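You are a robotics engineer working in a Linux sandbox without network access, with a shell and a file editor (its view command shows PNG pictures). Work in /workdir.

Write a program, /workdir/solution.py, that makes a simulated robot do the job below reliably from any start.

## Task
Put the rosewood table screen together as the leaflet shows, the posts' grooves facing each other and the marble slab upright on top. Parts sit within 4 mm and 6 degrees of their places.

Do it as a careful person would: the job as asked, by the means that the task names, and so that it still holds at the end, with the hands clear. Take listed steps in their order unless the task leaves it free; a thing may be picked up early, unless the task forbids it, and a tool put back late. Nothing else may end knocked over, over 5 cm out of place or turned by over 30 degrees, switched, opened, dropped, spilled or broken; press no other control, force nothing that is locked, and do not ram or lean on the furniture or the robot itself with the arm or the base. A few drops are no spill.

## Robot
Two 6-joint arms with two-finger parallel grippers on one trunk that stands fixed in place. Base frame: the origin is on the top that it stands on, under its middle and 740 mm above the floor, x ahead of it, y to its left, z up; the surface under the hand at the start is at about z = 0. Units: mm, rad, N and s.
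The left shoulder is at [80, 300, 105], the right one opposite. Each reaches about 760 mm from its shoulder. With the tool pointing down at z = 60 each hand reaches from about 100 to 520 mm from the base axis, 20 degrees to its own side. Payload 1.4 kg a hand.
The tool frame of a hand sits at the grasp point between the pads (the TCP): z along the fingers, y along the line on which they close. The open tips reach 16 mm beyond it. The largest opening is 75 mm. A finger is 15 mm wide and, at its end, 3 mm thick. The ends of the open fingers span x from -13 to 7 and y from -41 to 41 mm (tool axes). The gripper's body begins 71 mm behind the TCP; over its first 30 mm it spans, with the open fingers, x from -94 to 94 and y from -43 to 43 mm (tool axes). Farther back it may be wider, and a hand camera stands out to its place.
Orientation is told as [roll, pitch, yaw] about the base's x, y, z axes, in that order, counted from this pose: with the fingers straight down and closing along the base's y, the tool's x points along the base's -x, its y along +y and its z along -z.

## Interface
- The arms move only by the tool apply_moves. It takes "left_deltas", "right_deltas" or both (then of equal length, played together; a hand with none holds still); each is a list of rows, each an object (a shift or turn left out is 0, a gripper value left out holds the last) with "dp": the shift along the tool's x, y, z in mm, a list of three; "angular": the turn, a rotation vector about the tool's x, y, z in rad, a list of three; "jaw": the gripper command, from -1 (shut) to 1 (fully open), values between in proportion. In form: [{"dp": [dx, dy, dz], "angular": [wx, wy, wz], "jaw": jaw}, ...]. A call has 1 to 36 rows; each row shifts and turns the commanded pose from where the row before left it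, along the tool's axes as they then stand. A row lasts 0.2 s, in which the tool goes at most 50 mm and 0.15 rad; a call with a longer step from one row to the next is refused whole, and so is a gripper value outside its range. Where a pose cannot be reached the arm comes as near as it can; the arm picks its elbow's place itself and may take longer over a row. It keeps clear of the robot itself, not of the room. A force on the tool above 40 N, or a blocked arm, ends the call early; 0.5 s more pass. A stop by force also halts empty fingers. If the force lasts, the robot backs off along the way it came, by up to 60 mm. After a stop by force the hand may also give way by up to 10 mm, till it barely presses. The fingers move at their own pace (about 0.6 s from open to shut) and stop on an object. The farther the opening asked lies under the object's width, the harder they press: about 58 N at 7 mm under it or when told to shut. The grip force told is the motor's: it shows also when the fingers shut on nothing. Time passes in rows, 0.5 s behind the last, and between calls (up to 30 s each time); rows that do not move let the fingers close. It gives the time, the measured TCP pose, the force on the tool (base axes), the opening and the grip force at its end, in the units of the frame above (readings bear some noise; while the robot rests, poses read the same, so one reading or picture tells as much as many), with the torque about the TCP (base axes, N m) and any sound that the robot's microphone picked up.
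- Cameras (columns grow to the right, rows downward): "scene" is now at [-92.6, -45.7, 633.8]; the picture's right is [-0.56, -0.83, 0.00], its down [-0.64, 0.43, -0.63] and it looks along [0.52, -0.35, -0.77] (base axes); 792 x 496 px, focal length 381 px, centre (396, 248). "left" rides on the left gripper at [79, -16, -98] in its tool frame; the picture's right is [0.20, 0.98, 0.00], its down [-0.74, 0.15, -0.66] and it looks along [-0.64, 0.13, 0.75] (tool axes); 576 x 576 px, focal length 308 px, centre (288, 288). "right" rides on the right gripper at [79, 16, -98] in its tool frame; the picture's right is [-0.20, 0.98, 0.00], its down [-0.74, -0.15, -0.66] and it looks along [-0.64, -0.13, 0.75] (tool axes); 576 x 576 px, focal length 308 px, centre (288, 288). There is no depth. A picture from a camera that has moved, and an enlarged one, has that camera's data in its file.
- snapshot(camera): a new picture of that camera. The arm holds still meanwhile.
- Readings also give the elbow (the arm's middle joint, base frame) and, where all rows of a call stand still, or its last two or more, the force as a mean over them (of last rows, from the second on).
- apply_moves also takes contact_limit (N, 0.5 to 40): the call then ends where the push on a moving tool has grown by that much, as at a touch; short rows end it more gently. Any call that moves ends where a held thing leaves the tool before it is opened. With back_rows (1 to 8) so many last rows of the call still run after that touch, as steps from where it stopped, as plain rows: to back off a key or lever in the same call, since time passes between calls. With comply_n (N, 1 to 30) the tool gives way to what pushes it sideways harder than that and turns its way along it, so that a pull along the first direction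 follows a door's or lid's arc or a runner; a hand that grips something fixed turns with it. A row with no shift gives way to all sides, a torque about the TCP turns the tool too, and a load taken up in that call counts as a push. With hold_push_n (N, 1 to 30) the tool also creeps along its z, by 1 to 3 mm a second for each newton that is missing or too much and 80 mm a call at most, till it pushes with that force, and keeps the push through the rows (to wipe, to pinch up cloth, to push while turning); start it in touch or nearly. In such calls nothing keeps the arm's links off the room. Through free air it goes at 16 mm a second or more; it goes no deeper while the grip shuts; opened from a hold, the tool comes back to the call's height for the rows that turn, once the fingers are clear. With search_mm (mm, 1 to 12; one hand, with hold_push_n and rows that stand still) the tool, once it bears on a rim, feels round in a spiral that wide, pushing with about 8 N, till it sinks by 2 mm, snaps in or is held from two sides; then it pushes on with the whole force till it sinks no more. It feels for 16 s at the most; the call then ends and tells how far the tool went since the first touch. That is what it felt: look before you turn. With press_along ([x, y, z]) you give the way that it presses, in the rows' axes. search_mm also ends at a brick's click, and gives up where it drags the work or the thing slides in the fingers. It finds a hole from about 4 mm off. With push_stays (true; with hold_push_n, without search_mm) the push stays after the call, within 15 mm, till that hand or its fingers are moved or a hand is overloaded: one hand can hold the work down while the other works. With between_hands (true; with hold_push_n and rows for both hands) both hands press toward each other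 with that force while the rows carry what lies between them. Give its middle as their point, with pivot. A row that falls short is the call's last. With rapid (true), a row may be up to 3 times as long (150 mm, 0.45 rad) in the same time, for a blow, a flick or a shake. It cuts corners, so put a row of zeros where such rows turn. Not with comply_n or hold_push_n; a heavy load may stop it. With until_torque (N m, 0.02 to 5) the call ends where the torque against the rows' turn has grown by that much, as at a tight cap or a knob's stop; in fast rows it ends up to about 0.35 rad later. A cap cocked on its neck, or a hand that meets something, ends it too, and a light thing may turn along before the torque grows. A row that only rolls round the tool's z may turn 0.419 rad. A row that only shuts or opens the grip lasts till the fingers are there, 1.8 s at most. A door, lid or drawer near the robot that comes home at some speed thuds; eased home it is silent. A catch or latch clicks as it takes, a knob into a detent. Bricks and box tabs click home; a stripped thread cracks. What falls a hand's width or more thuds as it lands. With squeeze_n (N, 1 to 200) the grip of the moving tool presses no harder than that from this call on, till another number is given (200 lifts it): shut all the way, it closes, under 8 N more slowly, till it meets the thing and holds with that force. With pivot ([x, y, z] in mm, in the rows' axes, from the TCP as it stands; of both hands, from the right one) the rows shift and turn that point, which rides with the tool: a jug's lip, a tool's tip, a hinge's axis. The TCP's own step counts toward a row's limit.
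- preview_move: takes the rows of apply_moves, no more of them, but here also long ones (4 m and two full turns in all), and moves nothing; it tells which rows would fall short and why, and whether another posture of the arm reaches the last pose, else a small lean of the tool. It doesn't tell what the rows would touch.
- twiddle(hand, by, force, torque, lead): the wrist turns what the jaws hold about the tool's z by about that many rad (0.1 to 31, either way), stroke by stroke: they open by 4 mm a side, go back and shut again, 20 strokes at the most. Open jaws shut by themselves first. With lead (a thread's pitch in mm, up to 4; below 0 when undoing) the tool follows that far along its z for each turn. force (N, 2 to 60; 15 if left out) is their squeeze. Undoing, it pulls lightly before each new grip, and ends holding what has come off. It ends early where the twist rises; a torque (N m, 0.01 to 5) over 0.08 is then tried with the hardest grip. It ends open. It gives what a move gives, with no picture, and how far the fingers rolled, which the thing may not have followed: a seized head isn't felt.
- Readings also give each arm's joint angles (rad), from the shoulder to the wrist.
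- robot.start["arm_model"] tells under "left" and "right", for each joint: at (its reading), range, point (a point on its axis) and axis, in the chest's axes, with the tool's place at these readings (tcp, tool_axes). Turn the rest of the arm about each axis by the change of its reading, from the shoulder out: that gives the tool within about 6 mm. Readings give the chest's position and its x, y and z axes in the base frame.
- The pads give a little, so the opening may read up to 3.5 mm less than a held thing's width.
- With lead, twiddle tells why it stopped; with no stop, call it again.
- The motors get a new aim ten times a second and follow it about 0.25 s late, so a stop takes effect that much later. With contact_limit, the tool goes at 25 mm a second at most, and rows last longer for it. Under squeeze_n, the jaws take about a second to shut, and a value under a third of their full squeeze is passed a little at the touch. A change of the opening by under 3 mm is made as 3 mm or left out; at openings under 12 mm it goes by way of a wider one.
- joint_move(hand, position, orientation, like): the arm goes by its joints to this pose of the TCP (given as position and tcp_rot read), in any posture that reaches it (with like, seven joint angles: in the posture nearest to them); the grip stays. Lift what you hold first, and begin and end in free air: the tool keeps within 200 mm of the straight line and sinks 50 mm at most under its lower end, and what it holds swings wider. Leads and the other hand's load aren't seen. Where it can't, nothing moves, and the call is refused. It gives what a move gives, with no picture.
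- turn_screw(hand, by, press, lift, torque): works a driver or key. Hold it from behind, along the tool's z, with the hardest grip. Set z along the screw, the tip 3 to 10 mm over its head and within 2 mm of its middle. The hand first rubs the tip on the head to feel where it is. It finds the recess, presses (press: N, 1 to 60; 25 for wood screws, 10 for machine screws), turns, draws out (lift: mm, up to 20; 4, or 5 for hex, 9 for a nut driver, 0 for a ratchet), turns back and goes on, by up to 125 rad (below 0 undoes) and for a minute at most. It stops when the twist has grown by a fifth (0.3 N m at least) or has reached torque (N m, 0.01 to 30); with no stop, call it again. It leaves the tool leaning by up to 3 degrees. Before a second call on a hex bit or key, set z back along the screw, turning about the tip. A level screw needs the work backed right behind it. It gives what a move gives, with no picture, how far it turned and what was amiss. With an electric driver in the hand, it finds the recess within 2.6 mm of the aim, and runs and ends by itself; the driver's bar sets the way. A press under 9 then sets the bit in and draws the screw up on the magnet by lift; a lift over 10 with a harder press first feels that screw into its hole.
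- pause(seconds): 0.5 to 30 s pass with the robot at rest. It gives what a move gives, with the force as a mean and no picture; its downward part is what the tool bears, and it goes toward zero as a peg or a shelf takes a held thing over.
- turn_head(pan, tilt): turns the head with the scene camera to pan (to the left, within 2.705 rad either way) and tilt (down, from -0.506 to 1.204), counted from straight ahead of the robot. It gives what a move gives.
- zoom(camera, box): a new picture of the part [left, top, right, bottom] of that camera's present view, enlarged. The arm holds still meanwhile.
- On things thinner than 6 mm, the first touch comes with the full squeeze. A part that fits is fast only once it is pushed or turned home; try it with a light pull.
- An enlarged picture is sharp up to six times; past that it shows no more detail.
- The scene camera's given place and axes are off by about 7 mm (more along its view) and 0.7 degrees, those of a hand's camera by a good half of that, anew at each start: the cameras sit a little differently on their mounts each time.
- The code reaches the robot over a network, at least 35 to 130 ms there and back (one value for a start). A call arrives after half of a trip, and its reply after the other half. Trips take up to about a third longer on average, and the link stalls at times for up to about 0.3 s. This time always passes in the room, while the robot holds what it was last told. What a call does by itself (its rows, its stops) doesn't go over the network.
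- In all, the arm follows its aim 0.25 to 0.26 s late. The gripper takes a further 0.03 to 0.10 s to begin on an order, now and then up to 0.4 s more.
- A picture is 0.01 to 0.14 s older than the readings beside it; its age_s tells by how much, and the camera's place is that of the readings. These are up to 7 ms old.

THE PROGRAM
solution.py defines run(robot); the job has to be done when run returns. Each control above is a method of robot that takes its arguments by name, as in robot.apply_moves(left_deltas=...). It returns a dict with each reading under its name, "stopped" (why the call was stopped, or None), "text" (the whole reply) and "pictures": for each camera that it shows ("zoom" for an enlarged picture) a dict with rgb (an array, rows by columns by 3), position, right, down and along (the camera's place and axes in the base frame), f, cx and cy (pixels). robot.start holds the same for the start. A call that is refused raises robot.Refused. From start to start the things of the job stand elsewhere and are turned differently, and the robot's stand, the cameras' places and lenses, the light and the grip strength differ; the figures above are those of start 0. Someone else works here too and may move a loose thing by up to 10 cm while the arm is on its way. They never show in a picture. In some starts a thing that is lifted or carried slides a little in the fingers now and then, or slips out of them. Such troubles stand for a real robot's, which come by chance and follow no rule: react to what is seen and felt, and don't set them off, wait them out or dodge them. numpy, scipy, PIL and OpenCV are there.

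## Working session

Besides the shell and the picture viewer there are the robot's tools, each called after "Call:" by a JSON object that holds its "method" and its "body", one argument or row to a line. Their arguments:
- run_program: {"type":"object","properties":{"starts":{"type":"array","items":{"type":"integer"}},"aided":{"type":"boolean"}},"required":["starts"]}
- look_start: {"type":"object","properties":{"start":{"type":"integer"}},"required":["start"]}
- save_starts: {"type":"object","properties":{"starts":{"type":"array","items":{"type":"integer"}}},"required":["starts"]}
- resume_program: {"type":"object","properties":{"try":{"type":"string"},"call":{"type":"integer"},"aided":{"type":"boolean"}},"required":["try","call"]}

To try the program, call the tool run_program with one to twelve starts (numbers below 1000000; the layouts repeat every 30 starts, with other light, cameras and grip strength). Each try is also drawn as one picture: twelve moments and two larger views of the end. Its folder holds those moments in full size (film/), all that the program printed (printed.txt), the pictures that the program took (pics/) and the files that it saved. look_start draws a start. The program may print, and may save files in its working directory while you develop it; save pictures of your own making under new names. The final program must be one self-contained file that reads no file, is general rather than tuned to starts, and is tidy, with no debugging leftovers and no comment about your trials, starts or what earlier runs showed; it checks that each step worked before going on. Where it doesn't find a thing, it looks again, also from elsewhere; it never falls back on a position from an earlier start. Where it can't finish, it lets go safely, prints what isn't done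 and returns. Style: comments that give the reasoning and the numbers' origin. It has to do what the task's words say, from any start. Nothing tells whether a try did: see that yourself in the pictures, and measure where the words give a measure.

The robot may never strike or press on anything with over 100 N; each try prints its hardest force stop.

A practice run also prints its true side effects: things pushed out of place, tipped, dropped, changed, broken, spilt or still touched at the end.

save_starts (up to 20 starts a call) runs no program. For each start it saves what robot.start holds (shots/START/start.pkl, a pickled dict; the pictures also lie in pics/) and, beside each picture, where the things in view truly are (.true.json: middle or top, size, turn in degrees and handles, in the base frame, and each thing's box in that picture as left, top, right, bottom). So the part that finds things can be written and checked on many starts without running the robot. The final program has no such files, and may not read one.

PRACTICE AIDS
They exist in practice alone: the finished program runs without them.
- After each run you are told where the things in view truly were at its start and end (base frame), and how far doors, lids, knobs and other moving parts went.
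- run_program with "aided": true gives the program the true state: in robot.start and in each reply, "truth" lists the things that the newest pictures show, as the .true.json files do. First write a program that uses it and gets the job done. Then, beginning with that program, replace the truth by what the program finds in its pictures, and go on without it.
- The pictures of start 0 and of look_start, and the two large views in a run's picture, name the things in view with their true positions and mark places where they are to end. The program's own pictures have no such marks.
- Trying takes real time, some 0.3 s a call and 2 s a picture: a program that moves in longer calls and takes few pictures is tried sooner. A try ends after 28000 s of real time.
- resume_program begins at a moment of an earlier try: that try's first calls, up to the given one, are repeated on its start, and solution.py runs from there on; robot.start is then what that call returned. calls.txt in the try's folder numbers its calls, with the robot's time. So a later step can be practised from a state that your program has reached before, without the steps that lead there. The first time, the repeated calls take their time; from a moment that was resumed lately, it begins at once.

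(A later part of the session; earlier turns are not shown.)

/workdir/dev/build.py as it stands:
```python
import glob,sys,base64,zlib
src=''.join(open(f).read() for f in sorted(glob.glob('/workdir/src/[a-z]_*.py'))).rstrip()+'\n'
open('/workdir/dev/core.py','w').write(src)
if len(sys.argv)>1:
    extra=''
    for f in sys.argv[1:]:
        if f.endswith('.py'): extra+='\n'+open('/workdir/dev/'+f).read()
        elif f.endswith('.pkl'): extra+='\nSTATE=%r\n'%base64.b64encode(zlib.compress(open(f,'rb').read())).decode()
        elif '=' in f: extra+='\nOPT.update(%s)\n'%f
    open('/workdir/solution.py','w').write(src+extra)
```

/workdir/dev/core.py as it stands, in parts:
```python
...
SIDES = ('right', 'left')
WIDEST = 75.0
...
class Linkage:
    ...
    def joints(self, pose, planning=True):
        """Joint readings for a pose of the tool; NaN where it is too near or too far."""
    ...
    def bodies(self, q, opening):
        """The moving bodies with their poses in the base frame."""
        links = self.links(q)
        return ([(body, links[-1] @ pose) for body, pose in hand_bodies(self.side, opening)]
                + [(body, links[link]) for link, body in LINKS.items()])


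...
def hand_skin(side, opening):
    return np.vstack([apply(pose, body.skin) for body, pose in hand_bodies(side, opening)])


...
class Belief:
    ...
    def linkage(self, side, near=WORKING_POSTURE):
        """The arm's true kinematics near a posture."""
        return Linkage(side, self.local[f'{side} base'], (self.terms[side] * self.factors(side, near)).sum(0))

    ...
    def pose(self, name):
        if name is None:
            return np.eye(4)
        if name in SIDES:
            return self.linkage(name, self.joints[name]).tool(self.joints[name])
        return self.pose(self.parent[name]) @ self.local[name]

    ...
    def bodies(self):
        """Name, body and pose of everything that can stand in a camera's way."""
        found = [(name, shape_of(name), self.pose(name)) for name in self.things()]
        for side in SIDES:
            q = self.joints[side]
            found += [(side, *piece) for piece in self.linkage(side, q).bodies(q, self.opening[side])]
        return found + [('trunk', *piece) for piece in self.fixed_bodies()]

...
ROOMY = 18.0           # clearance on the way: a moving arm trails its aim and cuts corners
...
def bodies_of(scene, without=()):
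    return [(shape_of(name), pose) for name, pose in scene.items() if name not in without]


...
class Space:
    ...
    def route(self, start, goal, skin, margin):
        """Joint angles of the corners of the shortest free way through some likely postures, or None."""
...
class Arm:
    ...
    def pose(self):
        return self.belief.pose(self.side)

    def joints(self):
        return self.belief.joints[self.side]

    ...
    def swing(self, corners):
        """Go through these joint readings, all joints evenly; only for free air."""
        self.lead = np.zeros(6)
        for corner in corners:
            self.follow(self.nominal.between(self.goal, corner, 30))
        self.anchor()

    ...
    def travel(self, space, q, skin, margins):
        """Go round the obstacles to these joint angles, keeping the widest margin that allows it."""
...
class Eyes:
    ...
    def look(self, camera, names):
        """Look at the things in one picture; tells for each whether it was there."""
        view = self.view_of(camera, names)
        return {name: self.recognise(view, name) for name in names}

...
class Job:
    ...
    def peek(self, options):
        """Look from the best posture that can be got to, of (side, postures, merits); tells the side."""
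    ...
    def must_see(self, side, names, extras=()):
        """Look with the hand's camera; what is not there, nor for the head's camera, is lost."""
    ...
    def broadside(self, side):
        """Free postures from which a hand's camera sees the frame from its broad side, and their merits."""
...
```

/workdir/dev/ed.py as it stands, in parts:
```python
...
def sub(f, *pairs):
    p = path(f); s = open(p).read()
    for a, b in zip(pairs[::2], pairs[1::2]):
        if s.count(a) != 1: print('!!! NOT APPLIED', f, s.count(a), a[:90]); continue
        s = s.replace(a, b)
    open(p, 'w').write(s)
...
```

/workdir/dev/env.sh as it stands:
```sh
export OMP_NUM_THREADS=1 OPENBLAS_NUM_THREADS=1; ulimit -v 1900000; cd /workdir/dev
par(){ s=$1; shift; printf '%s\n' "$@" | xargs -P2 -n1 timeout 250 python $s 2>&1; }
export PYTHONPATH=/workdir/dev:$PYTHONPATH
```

```bash
cd /workdir/dev; for r in 47_start124 57_start169 47_start128 57_start166; do f=$(ls ../runs/0$r/log.txt); a=$(grep "plan(.*slab" $f | head -1 | sed -E 's/^\[([0-9]+)\].*/\1/'); echo "== $r $a"; ./lg $r $((a+22)) $((a+85)) "jaw|stand True|post[12] True|holder" | grep -E "rub|slab|settled|tops|line" | awk '/settled/{s=$0} /line/{ if(p) print; next} /tops/{ if(!p && s){print s; s=""}; t++; next} /rub/{p=1} {if ($0 !~ /settled/) print}' | sed -E 's/ F \[.*//' | head -42; done
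```

```text
== 47_start124 557
[583] fit 259 c583 s slab True 0.94/0.95/0.96 sh0.06 f 735 [0. -1.4 -0.1 -0.3 -0.1 -0.2]
[584] fit 261 c584 r slab True 0.91/0.92/0.93 sh0.30 f 308 [0.1 0. 0. 0. 0. 0. ]
[582] settled [0.3 0.3 -0.4] rot [-0.3 -0. -0. ]
[589] settled [-0.1 -1.4 0.9] rot [0.1 -0. -0.2]
[591] ## rub 2.9 [-2.7 -2.1 -4. ] -> [-2.6 0.5 -3.2]
[592] line to [282.9 -215. 305. ] miss [-0.7 -0.6 -1.5]
[593] line to [282.9 -215. 305. ] miss [1.3 -0.8 5.5]
[593] ## rub 2.9 [-0.7 -0.1 -3.2] -> [4.4 1.3 1.4]
[594] line to [280.7 -214.4 292.9] miss [-1.3 -1.3 -5.2]
[595] line to [280.7 -214.4 299.2] miss [1.2 -1. 1.8]
[595] ## rub 2.9 [-3.4 -2.3 -6.3] -> [1.8 -0.8 -4.2]
[596] line to [280.7 -214.4 292.9] miss [-0.1 -0.6 -3.9]
[597] line to [278.8 -213.8 297.5] miss [-0.5 -1.1 -2.8]
[598] line to [278.8 -213.8 297.5] miss [1.5 -1.1 1.2]
[598] ## rub 2.9 [-3.7 -1.6 -4.7] -> [2. -1.1 -3.1]
[599] line to [279.5 -211.4 296. ] miss [0.2 -0.1 -2.5]
[600] line to [279.5 -211.4 296. ] miss [0.4 0.6 0.8]
[600] ## rub 2.9 [2.7 1.3 -3.1] -> [0.8 0.8 -2.2]
[601] line to [289.4 -214.2 284.6] miss [-3.8 2.4 -12.6]
[602] line to [289.4 -214.2 297.7] miss [-0.8 0.9 -1.4]
[602] ## rub 1.9 [-11.6 -0.3 -13.1] -> [-2.6 0.6 -14.6]
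[603] line to [289.4 -214.2 299.2] miss [-0.7 0.1 -0.2]
[603] ## rub 2.9 [-2.6 0.6 -14.6] -> [-1.1 0.1 -14.8]
[604] line to [289.4 -214.2 299.4] miss [-0.6 -0. -0.4]
[604] ## rub 3.8 [-1.1 0.1 -14.8] -> [-0.5 -0.7 -15.2]
[604] ## c604 The slab does not go home.
[605] line to [290. -214.2 314. ] miss [-0.8 -0.2 0.5]
[608] line to [290. -214.2 330. ] miss [-2.4 1.1 -0.5]
[609] ## slab slid 3.0
[609] fit 264 c609 r slab True-MOVED 0.62/0.73/0.86 sh0.29 f 372 [4.9 0.5 2.2 0.2 -1.5 -0.1]
[613] fit 268 c613 r slab True 0.86/0.91/0.92 sh0.29 f 308 [1.2 0.2 0.5 0.1 -0.5 -0. ]
[615] line to [288.1 -216.5 318.2] miss [-1.5 0.2 -1.5]
[616] fit 270 c616 r slab True 0.85/0.90/0.91 sh0.29 f 308 [0.6 0.1 0.2 0.1 -0.2 -0. ]
[618] line to [279.6 -213.7 315.9] miss [-1.2 0.1 -1.9]
[619] line to [279.6 -213.7 315.9] miss [1.7 0.1 0. ]
[620] line to [279.6 -213.7 315.9] miss [-0.5 0.5 -0.5]
[621] line to [279.6 -213.7 315.9] miss [-0.7 1.3 -0.7]
[622] fit 272 c622 s slab True 0.96/0.96/0.96 sh0.09 f 736 [0.9 -0.3 0.4 -0.1 -0.4 0. ]
[623] fit 274 c623 r slab True 0.85/0.90/0.91 sh0.29 f 308 [0.1 0.1 0.1 0.1 -0. -0. ]
[625] line to [279.7 -213.7 315.6] miss [0.1 -0.7 0.8]
[626] line to [279.7 -213.7 302.6] miss [-0.4 -0.3 -0.6]
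[627] line to [277.5 -213.1 293.6] miss [-0.8 0.2 -0.4]
== 57_start169 500
[525] fit 232 c525 s slab True 0.66/0.76/0.77 sh0.37 f 784 [0.4 -2.4 0.2 -0.6 -0.3 0.1]
[526] fit 234 c526 r slab True 0.71/0.75/0.81 sh0.40 f 363 [0. 0. 0.1 0. 0. -0. ]
[524] settled [0.3 -0.6 -0.9] rot [-0. 0.1 -0.1]
[531] settled [-0.1 -0.8 -0.2] rot [0. 0.1 0.2]
[534] ## rub 3.0 [-1.1 4.3 -5.7] -> [5.3 4.9 -1.3]
[535] line to [278.3 -441.9 282.7] miss [-2.8 -0.2 -12.1]
[536] line to [278.3 -441.9 295.3] miss [-1. 1.1 -1.2]
[536] ## rub 2.0 [-9.6 6.1 -12.6] -> [-2.1 4.7 -13.8]
[537] line to [278.3 -441.9 296.5] miss [0.8 2.4 -0.2]
[537] ## rub 3.0 [-2.1 4.7 -13.8] -> [0.6 4.6 -14.1]
[539] line to [278.3 -441.9 296.7] miss [0.2 3.7 -0.6]
[539] ## rub 4.0 [0.6 4.6 -14.1] -> [1.1 5.1 -14.6]
[539] ## c539 The slab does not go home.
[540] line to [278.1 -445.7 312.1] miss [-0.9 2.4 3.3]
[543] line to [278.1 -445.7 328.1] miss [-1.4 2.1 2.8]
[544] ## slab slid 5.0
[544] fit 237 c544 r slab True-MOVED 0.43/0.45/0.78 sh0.41 f 367 [9.2 0.7 4.4 0.5 -2.7 -0. ]
[548] fit 240 c548 r slab True 0.78/0.83/0.83 sh0.41 f 356 [0.9 0.1 0.4 0.1 -0.2 -0. ]
[550] line to [277.1 -441.7 316.3] miss [-1.4 0.1 -1.4]
[551] fit 242 c551 r slab True 0.78/0.82/0.83 sh0.41 f 362 [0.5 0. 0.2 0.1 -0.1 -0. ]
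[553] line to [271. -441.7 314.2] miss [0.1 1.4 -0.9]
[554] line to [271. -441.7 314.2] miss [-0.4 -0.2 -1.1]
[555] line to [271. -441.7 314.2] miss [-0.1 -0.5 -0.3]
[556] fit 244 c556 s slab True 0.70/0.78/0.79 sh0.38 f 771 [2.1 -2.2 0.7 -0.7 -1.6 0.2]
[557] fit 246 c557 r slab True 0.68/0.76/0.78 sh0.41 f 379 [0.1 0. 0.1 0. 0. -0. ]
[559] line to [272.3 -442. 313.4] miss [-0.9 -1. -0.4]
[560] line to [272.3 -442. 313.4] miss [1. -1.1 -0. ]
[561] line to [272.3 -442. 313.4] miss [-0. 0.3 0.7]
[562] line to [272.3 -442. 313.4] miss [0.3 0.3 1.3]
[563] line to [272.3 -442. 300.4] miss [0.9 1.5 -0.2]
[564] line to [268.3 -442. 291.4] miss [1.2 0.9 0.3]
[565] line to [278.5 -442. 283. ] miss [-0.1 0.3 0.3]
[566] line to [278.3 -441.9 269.7] miss [0. 0.3 0.4]
[567] line to [278.3 -441.9 255.9] miss [0.3 1.1 0.2]
[568] line to [278.3 -441.9 242.1] miss [0.2 0.5 0.7]
[569] line to [278.3 -441.9 228.4] miss [0.4 0.8 -2.2]
[570] line to [278. -442.7 230.5] miss [1.3 0.1 -0.4]
[572] line to [278. -442.7 250.5] miss [0.8 -0.2 2.1]
[573] line to [278. -442.7 286.5] miss [0.5 0.6 2.7]
[574] fit 249 c574 r slab True 0.64/0.69/0.74 sh0.34 f 415 [-0.4 -0.1 -0.3 0.1 -0.1 0.1]
[578] ## offsets slab[-0.6 -0.1 -0.2] post1[0.1 -0.1 0. ] post2[0. 0. 0.]
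[583] fit 255 c583 r slab True 0.81/0.77/0.77 sh0.18 f 414 [-0.6 0. -0. 0.2 -0.2 -0. ]
== 47_start128 488
[512] fit 257 c512 r slab True 0.81/0.86/0.86 sh0.41 f 354 [-0.1 0. -0. 0. 0. -0. ]
[519] fit 259 c519 s slab True 0.83/0.86/0.86 sh0.09 f 742 [0.6 -1.3 0.1 -0.3 -0.4 -0.3]
[520] fit 261 c520 r slab True 0.79/0.83/0.84 sh0.41 f 360 [-0. 0. 0. 0. 0. -0.]
[516] settled [-0.4 -0.1 0.8] rot [-0.4 -0.1 0.1]
[522] settled [0.8 -0.4 0.6] rot [0.3 -0.4 0.1]
[524] ## rub 3.0 [-1.2 -1. -4.2] -> [-1.4 -0.2 -2.9]
[525] line to [271.6 -133.3 299.1] miss [0.1 -0.4 -1.6]
[526] line to [271.6 -133.3 299.1] miss [0.4 -0.6 0.5]
[526] ## rub 3.0 [0.6 -0.2 -2.9] -> [0.7 0.2 -2.4]
[527] line to [269. -133.3 287.3] miss [-2. 0.8 -9.9]
[528] line to [269. -133.3 299.9] miss [4.6 -1.2 7. ]
[528] ## rub 3.0 [-6.1 -1.3 -12.6] -> [9. 0.1 -2.9]
[529] line to [269. -133.3 287.3] miss [0.4 -1.2 -6.5]
[530] line to [267. -133.3 295. ] miss [0.2 -0.7 -2.2]
[531] line to [267. -133.3 295. ] miss [3.2 -0.8 2.8]
[531] ## rub 3.0 [-3.5 -4.9 -7.7] -> [5.6 -1.2 -3.5]
[532] line to [267. -130.8 290.8] miss [0.4 -0.7 -2.4]
[533] line to [267. -130.8 290.8] miss [2.1 -1.8 -1.5]
[533] ## rub 3.0 [5.6 1.3 -3.5] -> [1.8 -4.1 -5.1]
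[534] line to [267.1 -135.8 292.4] miss [-1.4 0.2 -1.4]
[535] line to [267.1 -135.8 292.4] miss [0.6 0.1 0.4]
[535] ## rub 3.0 [1.9 -9.1 -5.1] -> [1.6 -0.2 -4. ]
[536] line to [264.5 -133.4 291.3] miss [-0.6 -1.3 -1.8]
[537] line to [264.5 -133.4 291.3] miss [0.3 -0.6 -1. ]
[537] ## rub 4.0 [-0.9 2.3 -4. ] -> [0.3 -1.5 -5.1]
[538] line to [266. -128.4 292.4] miss [-0.9 -1.9 -0.7]
[539] line to [266. -128.4 292.4] miss [0.3 -3.1 0.3]
[539] ## rub 3.0 [1.7 3.5 -5.1] -> [1. -4.2 -4.4]
[540] line to [266.1 -138.4 291.7] miss [-1.9 2. -1.1]
[541] line to [266.1 -138.4 291.7] miss [-0.1 0.5 -0.6]
[541] ## rub 3.0 [1.1 -14.2 -4.4] -> [0.2 0.4 -4.8]
[542] line to [262. -133.4 292.1] miss [-1.2 -0.8 -0.9]
[543] line to [262. -133.4 292.1] miss [0.4 -0. -0.5]
[543] ## rub 5.0 [-3.9 5.4 -4.8] -> [0.8 -0.6 -5. ]
[544] line to [259.1 -133.4 292.3] miss [-1.1 -0.7 -1.2]
[545] line to [259.1 -133.4 292.3] miss [-0. -2.1 -0.4]
[545] ## rub 5.0 [-2.2 -0.6 -5. ] -> [-0.2 -4. -5.6]
[545] ## c545 The slab does not go home.
[546] line to [259.1 -131.3 307.8] miss [-1.7 -0.7 3.1]
[549] line to [259.1 -131.3 323.8] miss [-1.9 -1.8 2.4]
[550] fit 264 c550 r slab True-MOVED 0.13/0.23/0.66 sh0.40 f 360 [-16.2 -0.4 2.3 -0.1 5.6 0.2]
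[554] fit 268 c554 r slab True 0.68/0.73/0.79 sh0.40 f 308 [-1.4 0.1 -0.3 0. 0.7 0.1]
== 57_start166 514
[541] fit 241 c541 l slab True 0.65/0.66/0.67 sh0.42 f 308 [-0.2 -0. 0. 0. 0. 0. ]
[537] settled [0.2 0.6 0.8] rot [0.4 0.2 -0.4]
[546] settled [1.2 -0.2 1.2] rot [-0.2 -0.1 0.1]
[549] ## rub 2.9 [-1.5 1.1 -3.2] -> [4.9 -4.2 18.5]
[550] line to [315.1 -132. 281.2] miss [-0.3 0.1 0.8]
[551] line to [316.7 -132.5 267.8] miss [-1. -2.2 -9.7]
[552] line to [316.7 -132.5 278. ] miss [1.8 0.3 20.9]
[552] ## rub 1.9 [-2.9 0.1 -10.2] -> [6.3 -6.8 11.6]
[553] line to [316.7 -132.5 254.1] miss [-1.3 -1.7 -0.2]
[554] line to [316.7 -132.5 240.3] miss [-1.9 -1.9 -4.3]
[555] line to [316.7 -132.5 226.5] miss [-1.5 -2. -5.6]
[556] line to [316.7 -132.5 232.2] miss [0.1 -2.2 4. ]
[556] ## rub 1.9 [-1.9 -1.8 -5.7] -> [1.2 -4.8 -1.4]
[557] line to [316.6 -130.3 228.2] miss [0.3 0.6 -0.6]
[559] line to [316.6 -130.3 248.2] miss [-0.5 -1.8 5.1]
[560] line to [316.6 -130.3 284.2] miss [-0.6 -2.8 5. ]
[561] fit 244 c561 l slab True 0.88/0.81/0.82 sh0.22 f 308 [0.2 -2.2 -0.2 0.2 -0. -0.1]
[566] ## offsets slab[0. 0.5 -0. ] post1[-1.4 -0.2 -1.5] post2[-0.1 0.2 -0. ]
[570] fit 252 c570 l slab True 0.77/0.81/0.83 sh0.30 f 512 [0.3 0. -1. -0.5 0.2 -0.1]
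[573] fit 256 c573 s slab True 0.68/0.71/0.71 sh0.61 f 1052 [0. 0.8 -0.1 1. -0.1 0.4]
[573] ## offsets slab[-0.5 -0.3 -0.9] post1[-0.1 -0. -0. ] post2[-0.1 0.1 -0. ]
```

```bash
cd /workdir; sed -n 1,175p src/g_plan.py
```

```text
# ---------------------------------------------------------------------------------------------
# Where an arm has room
# ---------------------------------------------------------------------------------------------

TIGHT = 2.5            # least clearance of a hand that creeps, guided by a close look
ROOMY = 18.0           # clearance on the way: a moving arm trails its aim and cuts corners
SLACK_NOW, SLACK_LATER = 0.07, 0.13    # rad to spare in the joints, now and for later steps
WALL = 3000.0
DETOURS = np.array([(0, 0, 40), (0, 0, 90), (0, 0, 150), (60, 0, 40), (-60, 0, 40), (0, 60, 40), (0, -60, 40),
                    (40, 90, 120), (40, -90, 120)])    # shifts of the hand that may lead round an obstacle


def grown(points, margin):
    """Outline from above of the points, with a margin round it."""
    angles = np.arange(16 if margin else 1) * np.pi / 8
    points = points[:, None, :2] + margin * np.c_[np.cos(angles), np.sin(angles)]
    return cv2.convexHull(points.reshape(-1, 2).astype(np.float32))[:, 0]


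def prisms_of(bodies, margin=0.0):
    """Outline from above and height of each solid."""
    solids = [apply(pose, solid) for body, pose in bodies for solid in body.solids]
    return [(grown(solid, margin), solid[:, 2].max() + margin) for solid in solids]


def bodies_of(scene, without=()):
    return [(shape_of(name), pose) for name, pose in scene.items() if name not in without]


def open_skin(side, grasp):
    return hand_skin(side, grasp.opening)


def laden_skin(side, grasp, name):
    return np.vstack([hand_skin(side, grasp.width), apply(inverse(grasp.pose), shape_of(name).skin)])


class Space:
    """Obstacles as a relief with 1 mm cells.  Nothing here overhangs, so up is always free.

    `terraces` are nested outlines with the height that is to be kept inside them; outside the
    first there is wall.  `arm` is the linkage that is to move among the obstacles.
    """

    def __init__(self, prisms, terraces=(), arm=None):
        self.prisms, self.terraces, self.arm = sorted(prisms, key=lambda prism: prism[1]), terraces, arm
        outlines = np.vstack([outline for outline, _ in terraces or prisms])
        self.origin = outlines.min(0) - 45
        self.size = (outlines.max(0) + 45 - self.origin).astype(int)
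        self.reliefs = {}

    def relief(self, margin):
        """Heights in tenths of a millimetre, grown by the margin."""
        if margin not in self.reliefs:
            heights = np.full(self.size[::-1], 10 * (WALL if self.terraces else -WALL), np.int16)
            for outline, top in self.terraces:
                cv2.fillConvexPoly(heights, (outline - self.origin).astype(np.int32), 10 * (top + margin))
            for outline, top in self.prisms:
                outline = np.round((outline - self.origin) * 8).astype(np.int32)
                cv2.fillConvexPoly(heights, outline, 10 * float(top + margin), shift=3)
                cv2.polylines(heights, [outline], True, 10 * float(top + margin), int(2 * margin), shift=3)
            self.reliefs[margin] = heights
        return self.reliefs[margin]

    def clear(self, points, margin, table=True):
        """Whether all points (along the last axis but one) keep the margin, also from the table."""
        x, y = (np.fmin(np.fmax(points[..., k] + (0.5 - self.origin[k]), 0), self.size[k] - 1).astype(int)
                for k in (X, Y))
        heights = self.relief(margin)[y, x] / 10
        return (points[..., 2] > (np.maximum(heights, margin) if table else heights)).all(-1)

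    def tightness(self, side, grasp, hand):
        """Cost of how near the hand, shut or open, comes to anything."""
        skin = apply(hand, np.vstack([hand_skin(side, grasp.width), open_skin(side, grasp)]))
        cost = np.inf
        for margin, then in ((TIGHT, 3.0), (4.0, 1.0), (6.5, 0.0)):
            if skin[:, 2].min() < TIGHT or not self.clear(skin, margin, table=False):
                break
            cost = then
        return cost

    def fits(self, q, skin, margin, table=True, arm_margin=ROOMY):
        """Whether the arm, with these points on its tool, is in reach and clear, for each row of q."""
        # To be held back does no harm, so for a pick in a tight spot it may be risked.
        good = (slack(q) > 0.03) & ~self.arm.guarded(q, min(2 * margin - 7, 10))
        links = self.arm.links(q[good])
        arm = np.concatenate([apply(links[link], LINKS[link].skin[::3]) for link in (2, 3)], 1)
        good[good] = self.clear(apply(links[-1], skin), margin, table) & self.clear(arm, max(margin, arm_margin))
        return good

    def strain(self, hands, rise, least):
        """Cost of reaching each of these tool poses and of rising from it; infinite if impossible."""
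        spare = np.minimum(*(slack(self.arm.joints(shift(z=z) @ hands)) for z in (0, rise)))
        far = np.linalg.norm(hands[..., :2, 3] - self.arm.base[:2, 3], axis=-1)
        # Far out the arm is softer and less exact.  Keeping to one arm saves getting to know the other.
        cost = 20 * np.maximum(0.28 - spare, 0) + np.maximum(far - 420, 0) / 80 + 0.5 * (self.arm.side == 'left')
        return np.where(spare > least, cost, np.inf)

    def reach(self, grasp, poses, rise, least, margin):
        """Cost of holding a part at each of many poses; the check of the clearance is coarse."""
        hands = poses @ grasp.pose
        cost = self.strain(hands, rise, least)
        good = np.isfinite(cost)
        skin = open_skin(self.arm.side, grasp)[::17]
        good[good] = self.fits(self.arm.joints(hands[good]), skin, margin, table=False)
        return np.where(good, cost + grasp.cost, np.inf)

    def way_out(self, hand, skin):
        """Shifts to the corners of a way from a tight spot into free air, or None."""
        way = self.straight_way(hand, skin)
        if way is not None:
            return way[None]
        if self.fits(self.arm.joints(shift(z=[4]) @ hand), skin, TIGHT - 0.5)[0]:
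            for rise in (40 * UP, 64 * UP):
                way = self.straight_way(shift(*rise) @ hand, skin)
                if way is not None:
                    return np.array([rise, rise + way])
        return None

    def straight_way(self, hand, skin):
        """The shift along a short straight way into free air, or None."""
        # The fingers close along a level line, and slide off a part at right angles to it.
        level = apply(turn(Z, np.array([0, 4, 1, 3, 5, 7, 2, 6]) * np.pi / 4), np.cross(hand[None, :3, 1], UP))[:, 0]
        ways = [UP] + [unit(way + rise * UP) for rise in (1.5, 0.5, 0) for way in level]
        found = []
        for way in ways:
            steps = np.arange(1, 45)[:, None] * 4.0 * way
            q = self.arm.joints(shift(*steps.T) @ hand)
            for k in range(1, min([len(steps)] + [end for end, _ in found]), 2):
                if slack(q[k]) < 0.05 or not self.fits(q[k - 1:k + 1], skin, TIGHT - 0.5).all():
                    break
                if self.fits(q[k:k + 1], skin, ROOMY + 2)[0]:
                    found.append((k - 8, steps[k]))    # a later way has to be 30 mm shorter to win
                    break
        return found[-1][1] if found else None

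    def route(self, start, goal, skin, margin):
        """Joint angles of the corners of the shortest free way through some likely postures, or None."""
        ends = np.clip([start, goal], JOINT_LOW + 0.04, JOINT_HIGH - 0.04)    # either may be at a limit
        aside = self.arm.joints(shift(*DETOURS.T)[:, None] @ self.arm.tool(ends)).reshape(-1, 6)
        reared = [q + share * (np.r_[q[0], PARKED[1:4], q[4:]] - q) for q in ends for share in (0.35, 0.7, 1)]
        lifted = [q - [0, shoulder, elbow, 0, 0, 0] for q in ends
                  for shoulder, elbow in ((0.15, 0), (0.3, 0), (0.5, 0), (0.3, -0.1), (0.6, -0.15), (0, 0.2))]
        nodes = np.vstack([aside, reared, lifted, *(np.r_[q[0], PARKED[1:]] for q in ends)])
        nodes = np.vstack([ends, nodes[self.fits(nodes, skin, margin) & (slack(nodes) > 0.05)]])
        lengths = np.linalg.norm((nodes[:, None] - nodes) * [1, 1, 1, 0.6, 0.5, 0.3], axis=2) + 0.1

        @functools.cache
        def free(i, j):
            way = self.arm.between(nodes[i], nodes[j], 12)
            return all(self.fits(way[k::4], skin, margin, arm_margin=margin).all() for k in (2, 0, 1, 3))

        # Checking a leg is slow, so only those of the shortest way are checked, and struck out.
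        while (onward := dijkstra(lengths, indices=1, return_predecessors=True)[1])[0] >= 0:
            path = [0]
            while path[-1] != 1:
                path.append(onward[path[-1]])
            blocked = next((leg for leg in zip(path, path[1:]) if not free(*leg)), None)
            if blocked is None:
                return [*nodes[path[1:-1]], goal]
            lengths[blocked] = lengths[blocked[::-1]] = np.inf
        return None


def inside(outline, points):
    normals = (np.roll(outline, -1, 0) - outline)[:, ::-1] * [-1, 1]
    return (points[..., :2] @ normals.T >= (outline * normals).sum(1)).all(-1)


class Room:
    """What is not part of the job: the robot's fixed parts, the resting arm, other kits and walls."""

    def __init__(self, belief, parked, first_reach):
        self.belief, self.parked, self.first_reach = belief, parked, first_reach
        self.known = np.zeros((0, 3))
```

```bash
cd /workdir; f=$(ls shots/*/pics/*scene*.true.json shots/*/*scene*.true.json 2>/dev/null | head -1); echo $f; head -c 900 $f; echo; sed -n 175,215p src/g_plan.py; cat src/d_belief.py
```

```text
shots/0/pics/000_scene.true.json
{"time_s": 0.0, "things": [{"name": "screen stand", "centre": [209.0, -312.0, 14.0], "size": [184.0, 128.0, 28.0], "yaw": 92.0, "tilt": 0, "foot_top_z": [0.0, 28.0], "box": [361, 256, 435, 347]}, {"name": "grooved post", "centre": [225.0, -521.0, 9.0], "size": [18.0, 20.0, 143.0], "yaw": 76.0, "tilt": 90, "foot_top_z": [0.0, 18.0], "box": [472, 229, 527, 255]}, {"name": "grooved post", "centre": [335.0, -563.0, 9.0], "size": [18.0, 20.0, 143.0], "yaw": 73.0, "tilt": 90, "foot_top_z": [0.0, 18.0], "box": [467, 193, 505, 212]}, {"name": "carved bracket", "centre": [184.0, -18.0, 46.0], "size": [36.0, 8.0, 77.0], "yaw": -166.0, "tilt":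 0, "foot_top_z": [7.0, 84.0], "box": [260, 365, 288, 399]}, {"name": "carved bracket", "centre": [193.0, -57.0, 46.0], "size": [36.0, 8.0, 77.0], "yaw": -166.0, "tilt": 0, "foot_top_z": [7.0, 84.0], "box": [282, 346, 308, 380]}, {"name": "carved bracket", "ce
        self.known = np.zeros((0, 3))
        self.limits = self.top = self.terraces = None

    def widen(self, scene):
        """Table and room are convex, so all is safe that lies between things known to be safe."""
        middle = np.mean([pose[:3, 3] for name, pose in scene.items() if kind_of(name) != 'leaflet'], 0)
        for name, pose in scene.items():
            if kind_of(name) != 'leaflet':
                self.known = np.vstack([self.known, apply(pose, shape_of(name).corners)])
            elif abs(inverse(pose)[0] @ [*middle, 1]) < 340:    # not the leaflet of the next kit
                self.known = np.vstack([self.known, apply(pose, box((-210, 210), [0], [0]))])
        # The robot stands on the table, too.  The things lie well inside the table's rim.
        feet = np.clip(self.known, [30, -300, 0], [30, 300, 0])
        points = np.vstack([self.known, feet])
        self.top = grown(points, 45)
        # A robot is set up where it can turn about: its elbows stand out by 190 mm.
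        turrets = np.array([arm.base[:3, 3] for arm in NOMINAL.values()])
        self.limits = grown(np.vstack([grown(points, 170), grown(self.first_reach, 30), grown(turrets, 215)]), 0)
        # Beyond this kit's place stands another: small blocks nearby, a column farther off.
        self.terraces = [(self.limits, 150.0), (grown(points, 170), 40.0), (self.top, -WALL)]

    def farther_out(self, side):
        """The resting posture, turned away from the other arm as far as the room is known to be free."""
        best, outward = self.parked[side], np.sign(NOMINAL[side].base[1, 3])
        for yaw in np.arange(best[0] * outward + 0.1, 0.85, 0.1):
            q = np.r_[yaw * outward, best[1:]]
            if not all(inside(self.limits, apply(pose, body.corners)).all()
                       for body, pose in NOMINAL[side].bodies(q, WIDEST)):
                break
            best = q
        return best

    def spots(self, step):
        """A grid of poses on the table, within good reach of an arm."""
        places = np.mgrid[100:560:step, -640:640:step].reshape(2, -1).T
        away = np.min([np.linalg.norm(places - arm.base[:2, 3], axis=1) for arm in NOMINAL.values()], 0)
        places = places[inside(self.top, places) & (away < 440)]
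        return (shift(*places.T)[:, None] @ turn(Z, np.arange(0, 360, 15) * DEG)).reshape(-1, 4, 4)

    def space(self, side, bodies):
        """The space for this arm, or for a thing on the table (side None)."""
# ---------------------------------------------------------------------------------------------
# What is believed: where things are, and how the robot's readings err
# ---------------------------------------------------------------------------------------------

# A joint's true angle is its reading plus these terms.  Each row gives the spread, in degrees,
# for the six joints; the sizes come from fitting the terms to many views of a thing at rest.
JOINT_TERMS = DEG * np.array([
    [0.6, 0.6, 0.8, 2.2, 1.8, 1.8],           # a fixed offset
    [0.0, 0.05, 0.08, 0.3, 0.3, 0.3],         # bending, per N m of the weight's torque
    [0.0, 0.15, 0.0, 0.15, 0.15, 0.1],        # play, taken up on the side of that torque
    [0.07, 0.05, 0.05, 0.07, 0.07, 0.15],     # play, taken up by the last motion
    [0.1, 0.1, 0.15, 0.25, 0.2, 0.15],        # per rad away from the working posture
    [0.1, 0.07, 0.09, 0.15, 0.12, 0.15]])     # the rest, which holds only near one posture
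USUAL_BENDING = DEG * np.array([0, 0.04, 0.14, 0.45, 0, 0])
WORKING_POSTURE = np.array([0, 0.3, 1.6, 0.8, 0, 0])
REST_RANGE = 0.6       # rad of joint motion over which that rest is forgotten
# Rough weights in N: (link, weight, place in the link's frame).
LINK_WEIGHTS = ((1, 13.7, (0, 0, 132)), (2, 9.8, (122, 0, 30)), (3, 4.4, (0, 0, -74)),
                (4, 3.9, (0, 0, -30)), (6, 5.9, (-39, 0, -81)))
NO_LOAD = (0.0, (0, 0, 0))    # weight of a held thing, and its place in the tool frame


def spread(shifts, degrees):
    """Covariance of a twist from standard deviations along and about the axes."""
    return np.diag(np.r_[np.ones(3) * shifts, np.ones(3) * degrees * DEG] ** 2)


def on_table(name, pose, millimetres, degrees):
    """Covariance, in its own frame, of a thing that can only shift and turn on the table."""
    into = adjoint(make_pose(pose[:3, :3].T, shape_of(name).centre))
    return into @ spread([millimetres, millimetres, 0.1], np.array([0.05, 0.05, degrees])) @ into.T


class Belief:
    """An error-state Kalman filter over a tree of frames.

    Cameras and things are nodes with a pose relative to a parent: the base (None), a hand, the
    head, the holder or the stand.  A hand's pose follows from its arm's base, the joint readings
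    and the error terms above.  One fit of a thing in a picture corrects everything on the way between the two.
    """

    def __init__(self):
        self.cov = np.zeros((0, 0))
        self.slots, self.parent, self.local = {}, {}, {}
        self.terms, self.joints, self.lag, self.opening, self.load = {}, {}, {}, {}, {}
        for side in SIDES:
            self.reset(side, np.diag(JOINT_TERMS.ravel() ** 2))
            self.terms[side] = np.zeros(JOINT_TERMS.shape)
            self.terms[side][1] = USUAL_BENDING
            self.lag[side], self.load[side] = np.zeros(6), NO_LOAD
            # An arm's base was found up to 17 mm and 1 degree from where the readings have it.
            self.put(f'{side} base', None, NOMINAL[side].base, spread([12, 12, 5], np.array([0.4, 0.8, 0.2])))

    def reset(self, name, cov):
        """Forget how the name's error was tied to the others, and give it this covariance."""
        if name not in self.slots:
            self.slots[name] = slice(len(self.cov), len(self.cov) + len(cov))
            self.cov = np.pad(self.cov, (0, len(cov)))
        slot = self.slots[name]
        self.cov[slot], self.cov[:, slot] = 0, 0
        self.cov[slot, slot] = cov

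    def put(self, name, parent, pose, cov):
        self.parent[name], self.local[name] = parent, pose
        self.reset(name, cov)

    def hand_over(self, name, side, grasp):
        """Tie a thing to the hand that has gripped it: the pads centre it and square it up."""
        pose, rates = self.relative(side, name)
        free, slot = np.diag([1, 0, 1, 0, 1, 0]), self.slots[name]
        self.parent[name], self.local[name] = side, twist(free @ untwist(pose @ grasp)) @ inverse(grasp)
        rates = adjoint(grasp) @ free @ adjoint(pose) @ rates
        self.cov[slot] = rates @ self.cov
        self.cov[:, slot] = self.cov @ rates.T
        self.loosen(name, adjoint(grasp) @ spread(0.4, np.array([1.0, 0.6, 1.0])) @ adjoint(grasp).T)

    def relabel(self, name, symmetry):
        """Count a thing's pose in another frame, in which it looks the same."""
        slot, into = self.slots[name], adjoint(inverse(symmetry))
        self.local[name] = self.local[name] @ symmetry
        self.cov[slot] = into @ self.cov[slot]
        self.cov[:, slot] = self.cov[:, slot] @ into.T

    def drop(self, name):
        for member in self.family(name):
            del self.parent[member], self.local[member]

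    def loosen(self, name, cov):
        self.cov[self.slots[name], self.slots[name]] += cov

    def things(self):
        return [name for name in self.parent if kind_of(name) in SHAPES]

    def family(self, name):
        return [name] + [other for other in self.things() if self.parent[other] == name]

    def scene(self):
        """Poses in the base frame of all things that are not in a hand."""
        return {name: self.pose(name) for name in self.things() if self.parent[name] not in SIDES}

    def read_arm(self, side, joints, aimed, opening):
        """Take in new readings of an arm, and the joint angles that it was aimed at."""
        moved = np.linalg.norm(joints - self.joints.get(side, joints))
        keep = np.exp(-moved / REST_RANGE)
        rest = slice(self.slots[side].stop - 6, self.slots[side].stop)
        self.terms[side][-1] *= keep
        self.cov[rest] *= keep
        self.cov[:, rest] *= keep
        self.cov[rest, rest] += (1 - keep ** 2) * np.diag(JOINT_TERMS[-1] ** 2)
        self.joints[side], self.opening[side] = joints, opening
        self.lag[side] = np.tanh(np.nan_to_num(aimed - joints) / 0.004)

    def torques(self, side, q):
        """N m with which the weights turn each joint at these readings."""
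        links, torque = NOMINAL[side].links(q), np.zeros(6)
        for link, weight, place in (*LINK_WEIGHTS, (6, *self.load[side])):
            point = links[link][:3] @ [*place, 1]
            for joint in range(min(link + 1, 6)):
                arm, axis = point - links[joint][:3, 3], links[joint][:3, JOINT_AXES[joint]]
                torque[joint] += weight * (arm[0] * axis[1] - arm[1] * axis[0]) / 1000
        return torque

    def factors(self, side, q):
        """What each error term is multiplied by at these joint readings."""
        torque = self.torques(side, q)
        return np.array([np.ones(6), torque, np.tanh(torque / 0.04), self.lag[side],
                         q - WORKING_POSTURE, np.ones(6)])

    def linkage(self, side, near=WORKING_POSTURE):
        """The arm's true kinematics near a posture."""
        return Linkage(side, self.local[f'{side} base'], (self.terms[side] * self.factors(side, near)).sum(0))

    def frame(self, name):
        """Pose in the base frame, and its twist there for each error of the state."""
        if name is None:
            return np.eye(4), np.zeros((6, len(self.cov)))
        if name in SIDES:
            q, rates = self.joints[name], self.frame(f'{name} base')[1]
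            factors, links = self.factors(name, q), self.linkage(name, q).links(q)
            axes = np.array([adjoint(link)[:, 3 + axis] for link, axis in zip(links, JOINT_AXES)]).T
            rates[:, self.slots[name]] = np.hstack([axes * row for row in factors])
            return links[-1], rates
        pose, rates = self.frame(self.parent[name])
        pose = pose @ self.local[name]
        rates[:, self.slots[name]] = adjoint(pose)
        return pose, rates

    def pose(self, name):
        if name is None:
            return np.eye(4)
        if name in SIDES:
            return self.linkage(name, self.joints[name]).tool(self.joints[name])
        return self.pose(self.parent[name]) @ self.local[name]

    def relative(self, observer, name):
        """The name's pose as seen from the observer, and its own-frame twist for each error."""
        (near, near_rates), (far, far_rates) = self.frame(observer), self.frame(name)
        return inverse(near) @ far, adjoint(inverse(far)) @ (far_rates - near_rates)

    def doubt(self, observer, name):
        """Covariance of that relative pose."""
        rates = self.relative(observer, name)[1]
        return rates @ self.cov @ rates.T

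    def observe(self, observer, name, measured, information):
        """Iterated Kalman update with a measured relative pose and its information matrix."""
        applied = np.zeros(len(self.cov))
        for _ in range(3):
            pose, rates = self.relative(observer, name)
            linked = self.cov @ rates.T
            gain = linked @ np.linalg.solve(np.eye(6) + information @ rates @ linked, information)
            step = gain @ (untwist(inverse(pose) @ measured) + rates @ applied) - applied
            applied += step
            for node in self.parent:
                self.local[node] = self.local[node] @ twist(step[self.slots[node]])
            for side in SIDES:
                self.terms[side] += step[self.slots[side]].reshape(JOINT_TERMS.shape)
        self.cov -= gain @ linked.T
        self.cov = (self.cov + self.cov.T) / 2

    def bodies(self):
        """Name, body and pose of everything that can stand in a camera's way."""
        found = [(name, shape_of(name), self.pose(name)) for name in self.things()]
        for side in SIDES:
            q = self.joints[side]
            found += [(side, *piece) for piece in self.linkage(side, q).bodies(q, self.opening[side])]
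        return found + [('trunk', *piece) for piece in self.fixed_bodies()]

    def fixed_bodies(self):
        return [(TRUNK, np.eye(4))] + [(TURRET, self.local[f'{side} base']) for side in SIDES]
```

```bash
cd /workdir; sed -n 215,250p src/g_plan.py; cat src/c_body.py | sed -n 1,175p
```

```text
        """The space for this arm, or for a thing on the table (side None)."""
        resting = [piece for other in SIDES if side not in (None, other)
                   for piece in self.belief.linkage(other).bodies(self.parked[other], WIDEST)]
        # The robot holds an arm back when it comes within some 28 mm of the other.
        prisms = prisms_of(bodies + self.belief.fixed_bodies()) + prisms_of(resting, 28.0)
        return Space(prisms, self.terraces, side and self.belief.linkage(side))


# ---------------------------------------------------------------------------------------------
# Planning.  Costs are on one scale, on which an extra pick and place is ten.
# ---------------------------------------------------------------------------------------------

HOVER = 8.0            # height over the mouth of a seat at which a part is lined up
LIFT_OUT = SLOT_DEPTH + HOVER
EXTRA_MOVE = 10.0
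TOPPLING = ('bracket', 'panel')    # 8 mm thin: on the table they stand, but may fall over
# Degrees by which the hand may lean sideways, as the pads will square the part up: away from the
# slab, which stands right beside the panel, or toward a part at the limit of its reach.
LEANS = {'panel': (0, 5, -5, 7, -7, 9, -9)}
# Heights from which a bar may slide home by itself, as the hand cannot always follow between the posts.
# The panel always does: pushed down with a tenon beside its groove, it would wedge 16 mm above its seat.
DROPS = {'panel': range(24, 33, 4), 'rail': range(0, 37, 4)}
OUT_OF_REACH = 35.0    # a seat for which the stand will have to be dragged, with its parts in it

# One pick and place.  `hand` is the tool's pose at the pick and `goal` the part's at the end, both
# in the base frame; the part is let go `drop` above the goal, which lies in `seat`, if in any.
# `ways` lead into free air: from the pick, from the lifted part, from the entry and from the goal.
Move = namedtuple('Move', 'name side grasp hand goal seat drop ways', defaults=[None])
NO_MOVE = (np.inf, None)


def entry_of(name, pose, seated):
    """Where a part waits before it goes down to this pose; a bracket also keeps off its post."""
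    kind = kind_of(name)
    if not seated:
        return shift(z=LIFT_OUT) @ pose
# ---------------------------------------------------------------------------------------------
# The robot's body.  Link lengths and joint ranges are those of robot.start["arm_model"]; the
# angles here are counted as yaw, shoulder, elbow, wrist pitch, wrist side and roll.
# ---------------------------------------------------------------------------------------------

SIDES = ('right', 'left')
WIDEST = 75.0
JOINT_LOW = np.array([-2.58, -1.536, 0.035, -1.536, -1.536, -2.059])
JOINT_HIGH = np.array([2.58, 2.059, 3.054, 1.536, 1.536, 2.059])
JOINT_AXES = (Z, Y, Y, Y, X, Z)
SHOULDER, UPPER_ARM, FOREARM, WRIST_DROP = (20.0, 105.0), 264.0, (245.0, 60.0), 74.0
WRIST_TO_TCP = np.array([44.0, 0, 166.25])
PARKED = np.array([0, -0.35, 1.4, 1.4, 0, 0])    # drawn in, with the hand 300 mm up
FINGERS_DOWN = turn(Y, np.pi)    # the tool's orientation at roll, pitch and yaw 0


class Linkage:
    """An arm's kinematics, given where its base stands and what its joint readings are off by.

    Joint readings `q` and poses may also be arrays of them.
    """

    def __init__(self, side, base, offsets=0.0):
        self.side, self.base, self.offsets = side, base, offsets

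    def links(self, q):
        """Poses of turret, upper arm, forearm, the three wrist links and the tool."""
        q = q + self.offsets
        turret = self.base @ turn(Z, q[..., 0])
        upper = turret @ shift(SHOULDER[0], 0, SHOULDER[1]) @ turn(Y, q[..., 1])
        fore = upper @ shift(z=UPPER_ARM) @ turn(Y, q[..., 2] - np.pi / 2)
        pitch = fore @ shift(FOREARM[0], 0, FOREARM[1]) @ turn(Y, q[..., 3] - np.pi / 2)
        sway = pitch @ shift(z=-WRIST_DROP) @ turn(X, q[..., 4])
        roll = sway @ turn(Z, q[..., 5])
        return turret, upper, fore, pitch, sway, roll, roll @ FINGERS_DOWN @ shift(*WRIST_TO_TCP)

    def tool(self, q):
        return self.links(q)[-1]

    def joints(self, pose, planning=True):
        """Joint readings for a pose of the tool; NaN where it is too near or too far."""
        pose = inverse(self.base) @ pose
        rotation = pose[..., :3, :3]
        x, y, z = np.moveaxis(pose[..., :3, 3] - rotation @ WRIST_TO_TCP, -1, 0)
        yaw = np.arctan2(y, x)
        cos, sin = np.cos(yaw)[..., None], np.sin(yaw)[..., None]
        outward = cos * rotation[..., 0, :] + sin * rotation[..., 1, :]
        sideways = cos * rotation[..., 1, :] - sin * rotation[..., 0, :]
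        sway = np.arcsin(np.clip(sideways[..., 2], -1, 1))
        pitch = np.arctan2(-outward[..., 2], -rotation[..., 2, 2])
        roll = np.arctan2(-sideways[..., 0], sideways[..., 1])
        out = np.hypot(x, y) - SHOULDER[0] + WRIST_DROP * np.sin(pitch)
        up = z - SHOULDER[1] + WRIST_DROP * np.cos(pitch)
        fore, span = np.hypot(*FOREARM), np.hypot(out, up)
        # Nearly stretched, or with the wrist close to the turret's axis, the arm is hard to steer.
        # A plan keeps farther off than the arm has to, as a closer look will yet change its poses.
        longest, nearest = (0.985, 110) if planning else (0.997, 85)
        span = np.where((span < longest * (UPPER_ARM + fore)) & (np.hypot(x, y) > nearest), span, np.nan)
        at_shoulder = np.clip((UPPER_ARM ** 2 + span ** 2 - fore ** 2) / (2 * UPPER_ARM * span), -1, 1)
        at_elbow = np.clip((UPPER_ARM ** 2 + fore ** 2 - span ** 2) / (2 * UPPER_ARM * fore), -1, 1)
        shoulder = np.arctan2(out, up) - np.arccos(at_shoulder)
        elbow = np.pi - np.arccos(at_elbow) + np.arctan2(FOREARM[1], FOREARM[0])
        return np.stack([yaw, shoulder, elbow, pitch + np.pi - shoulder - elbow, sway, roll], -1) - self.offsets

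    def between(self, start, goal, step, angle=0.12):
        """Joints from start (left out) to goal, so close that the tool keeps to step and angle."""
        tools = self.tool(np.linspace(start, goal, 11))
        gaps = np.array([gap(a, b) for a, b in zip(tools, tools[1:])])
        return np.linspace(start, goal, int(10 * (gaps / [step, angle]).max()) + 2)[1:]

    def guarded(self, q, margin):
        """For each row of q, whether the hand comes within the margin of where the robot holds it back.

        The robot keeps it off its own body, going by the readings.  The sizes are fitted to some
        300 poses at which preview_move begins to refuse, and are good to about 5 mm.
        """
        nominal = NOMINAL[self.side]
        near = (q[:, 2] > 2.1) | (q[:, 0] * np.sign(nominal.base[1, 3]) < -1.0)    # folded, or turned inward
        links = nominal.links(q[near])
        hand = apply(links[-1], hand_skin(self.side, 40)[::7])
        x, y, z = np.moveaxis((hand - links[1][:, None, :3, 3]) @ links[1][:, :3, :3], 2, 0)
        gaps = [(np.hypot(x, z) - 42, np.abs(y) - 38), (np.hypot(x, y) - 38, np.abs(z - 115) - 115)]    # upper arm
        x, y, z = np.moveaxis(hand - nominal.base[:3, 3], 2, 0)
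        gaps += [(np.maximum(x - 40, np.abs(y) - 100), z - 57), (np.hypot(x, y) - 45, z - 75)]    # turret
        x, y, z = np.moveaxis(hand, 2, 0)
        gaps += [(np.hypot(x, y) - 54, z - 52), (np.hypot(x, y) - 36, z - 100)]    # trunk
        near[near] = np.any([(np.maximum(*pair) < margin).any(1) for pair in gaps], 0)
        return near

    def bodies(self, q, opening):
        """The moving bodies with their poses in the base frame."""
        links = self.links(q)
        return ([(body, links[-1] @ pose) for body, pose in hand_bodies(self.side, opening)]
                + [(body, links[link]) for link, body in LINKS.items()])


NOMINAL = {'right': Linkage('right', shift(60, -300)), 'left': Linkage('left', shift(60, 300))}


def slack(q):
    """Angle to the nearest end of a joint's range; negative where the pose is out of reach."""
    return np.nan_to_num(np.minimum(q - JOINT_LOW, JOINT_HIGH - q).min(-1), nan=-1.0)


def leaning(azimuth, tilt, roll=0):
    """Tool whose fingers point down and, by the tilt, toward the azimuth (all in degrees).

    With roll 0 the camera is on the side opposite the azimuth: the low side, if tilt > 0.
    """
    return turn(Z, azimuth * DEG) @ turn(Y, -tilt * DEG) @ FINGERS_DOWN @ turn(Z, roll * DEG)


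def finger_body(sign):
    """A finger in the tool frame, shut; from sections (z, x of the sloping back edge, thickness)."""
    pieces = (((17, -13, 3), (-10, -40, 9), (-28, -58, 16)),
              ((-28, -58, 16), (-44, -80, 32), (-50, -95, 33), (-60, -95, 33)))
    return Body([np.vstack([box((back, 6), (0, sign * thick), [z]) for z, back, thick in sections])
                 for sections in pieces], 5)


def camera_body(y):
    stalk = np.vstack([box([-20], (-4, 4), (-121, -111)), box([84], (y - 5, y + 5), (-109, -99))])
    return Body([stalk, rod((85, -105), 14.5, Y, (y - 12, y + 12))], 6)


# Outlines of the hand and the links, measured in pictures and rounded outward.
FINGERS = {sign: finger_body(sign) for sign in (1, -1)}
PALM = Body([box((-95, 6), (-43, 43), (-75, -55)), box((-95, -70), (-14, 14), (-100, -75)),
             rod((-44, 0), 32, Z, (-190, -75))], 8)
CAMERAS = {'right': camera_body(17.5), 'left': camera_body(-17.5)}
TURRET = Body([rod((0, 0), 50, Z, (0, 140)), box((-32, 42), (-102, 102), (0, 8))], 30)
TRUNK = Body([rod((-5, 0), 58, Z, (0, 40)), rod((-15, 0), 45, Z, (0, 300))], 30)
LINKS = {1: Body([rod((0, 0), 38, Z, (-30, 230)), rod((0, UPPER_ARM), 44, Y, (-48, 48))], 25),
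         2: Body([np.vstack([box((-25, 40), (-45, 45), (0, 80)), box([110], (-40, 40), (30, 90))]),
                  rod((0, FOREARM[1]), 34, X, (110, 280))], 25),
         3: Body([box((-38, 38), (-40, 40), (-74, 36)), rod((0, -WRIST_DROP), 37, X, (-40, 88))], 20)}


def hand_bodies(side, opening):
    """The bodies of a hand with their poses in the tool frame."""
    return ([(finger, shift(y=sign * opening / 2)) for sign, finger in FINGERS.items()]
            + [(PALM, np.eye(4)), (CAMERAS[side], np.eye(4))])


@functools.lru_cache(None)
def hand_skin(side, opening):
    return np.vstack([apply(pose, body.skin) for body, pose in hand_bodies(side, opening)])
```

```bash
cd /workdir/dev; . ./env.sh; cat ed.py; python - <<'EOF'
from ed import sub
sub('g_plan', '''    def space(self, side, bodies):
        """The space for this arm, or for a thing on the table (side None)."""
        resting = [piece for other in SIDES if side not in (None, other)
                   for piece in self.belief.linkage(other).bodies(self.parked[other], WIDEST)]
''', '''    def space(self, side, bodies, parked=True):
        """The space for this arm, with the other parked or where it is; or for a thing on the table (side None)."""
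        postures = self.parked if parked else self.belief.joints
        resting = [piece for other in SIDES if side not in (None, other)
                   for piece in self.belief.linkage(other).bodies(postures[other], WIDEST)]
''')
sub('j_job', '''    def broadside(self, side):
        """Free postures from which a hand's camera sees the frame from its broad side, and their merits."""
''', '''    def broadside(self, space):
        """Free postures from which a hand's camera sees the frame from its broad side, and their merits."""
        side = space.arm.side
''')
sub('j_job', '''        space = self.space(side)
        q = space.arm.joints(cameras''', '''        q = space.arm.joints(cameras''')
sub('j_job', '''        if side := self.peek(map(self.broadside, sorted(self.practised))):
''', '''        if side := self.peek([self.broadside(self.space(side)) for side in sorted(self.practised)]):
''')
sub('j_job', '''    def put(self, move, spot):
''', '''    def witness(self, side, names):
        """Look with the resting hand's camera at the frame and at what the working hand holds over it."""
        things = {name: self.belief.pose(name) for name in self.belief.things()}
        arm, space, skin = self.arms[side], self.room.space(side, bodies_of(things), False), hand_skin(side, WIDEST)
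        _, postures, merits = self.broadside(space)
        for q in postures[np.argsort(-merits)[:20]]:
            if corners := space.route(arm.joints(), q, skin, 35.0):
                try:
                    arm.swing(corners)
                    if self.eyes.look(side, ['stand'])['stand']:
                        self.eyes.look(side, ['stand', *names])
                finally:
                    arm.travel(space, self.room.parked[side], skin, (35.0, ROOMY, 6.0))
                return

    def put(self, move, spot):
''')
sub('j_job', '''            self.eyes.look('scene', names)
        self.must_see(side, names, posts)
''', '''            self.eyes.look('scene', names)
        if name == 'slab' and posts:    # it hides its foot from the one camera, and the hand does from the other
            self.witness(SIDES[1 - SIDES.index(side)], [*posts, name])
        self.must_see(side, names, posts)
''')
EOF
ls ../runs/061_start170/state_5* ../runs/057_start169/state_[45]* ../runs/063_start183/state_5*; python build.py dbg.py maxtroubles=3 ../runs/061_start170/state_540.pkl
```

```text
def path(f): return f if '/' in f else '/workdir/src/' + f + ('' if f.endswith('.py') else '.py')
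def sub(f, *pairs):
    p = path(f); s = open(p).read()
    for a, b in zip(pairs[::2], pairs[1::2]):
        if s.count(a) != 1: print('!!! NOT APPLIED', f, s.count(a), a[:90]); continue
        s = s.replace(a, b)
    open(p, 'w').write(s)
def between(f, start, end, new):
    p = path(f); s = open(p).read(); a = s.index(start); b = s.index(end, a) if end else len(s)
    open(p, 'w').write(s[:a] + new + s[b:])
../runs/057_start169/state_453.pkl
../runs/057_start169/state_500.pkl
../runs/057_start169/state_57.pkl
../runs/061_start170/state_540.pkl
../runs/063_start183/state_524.pkl
../runs/063_start183/state_578.pkl
```

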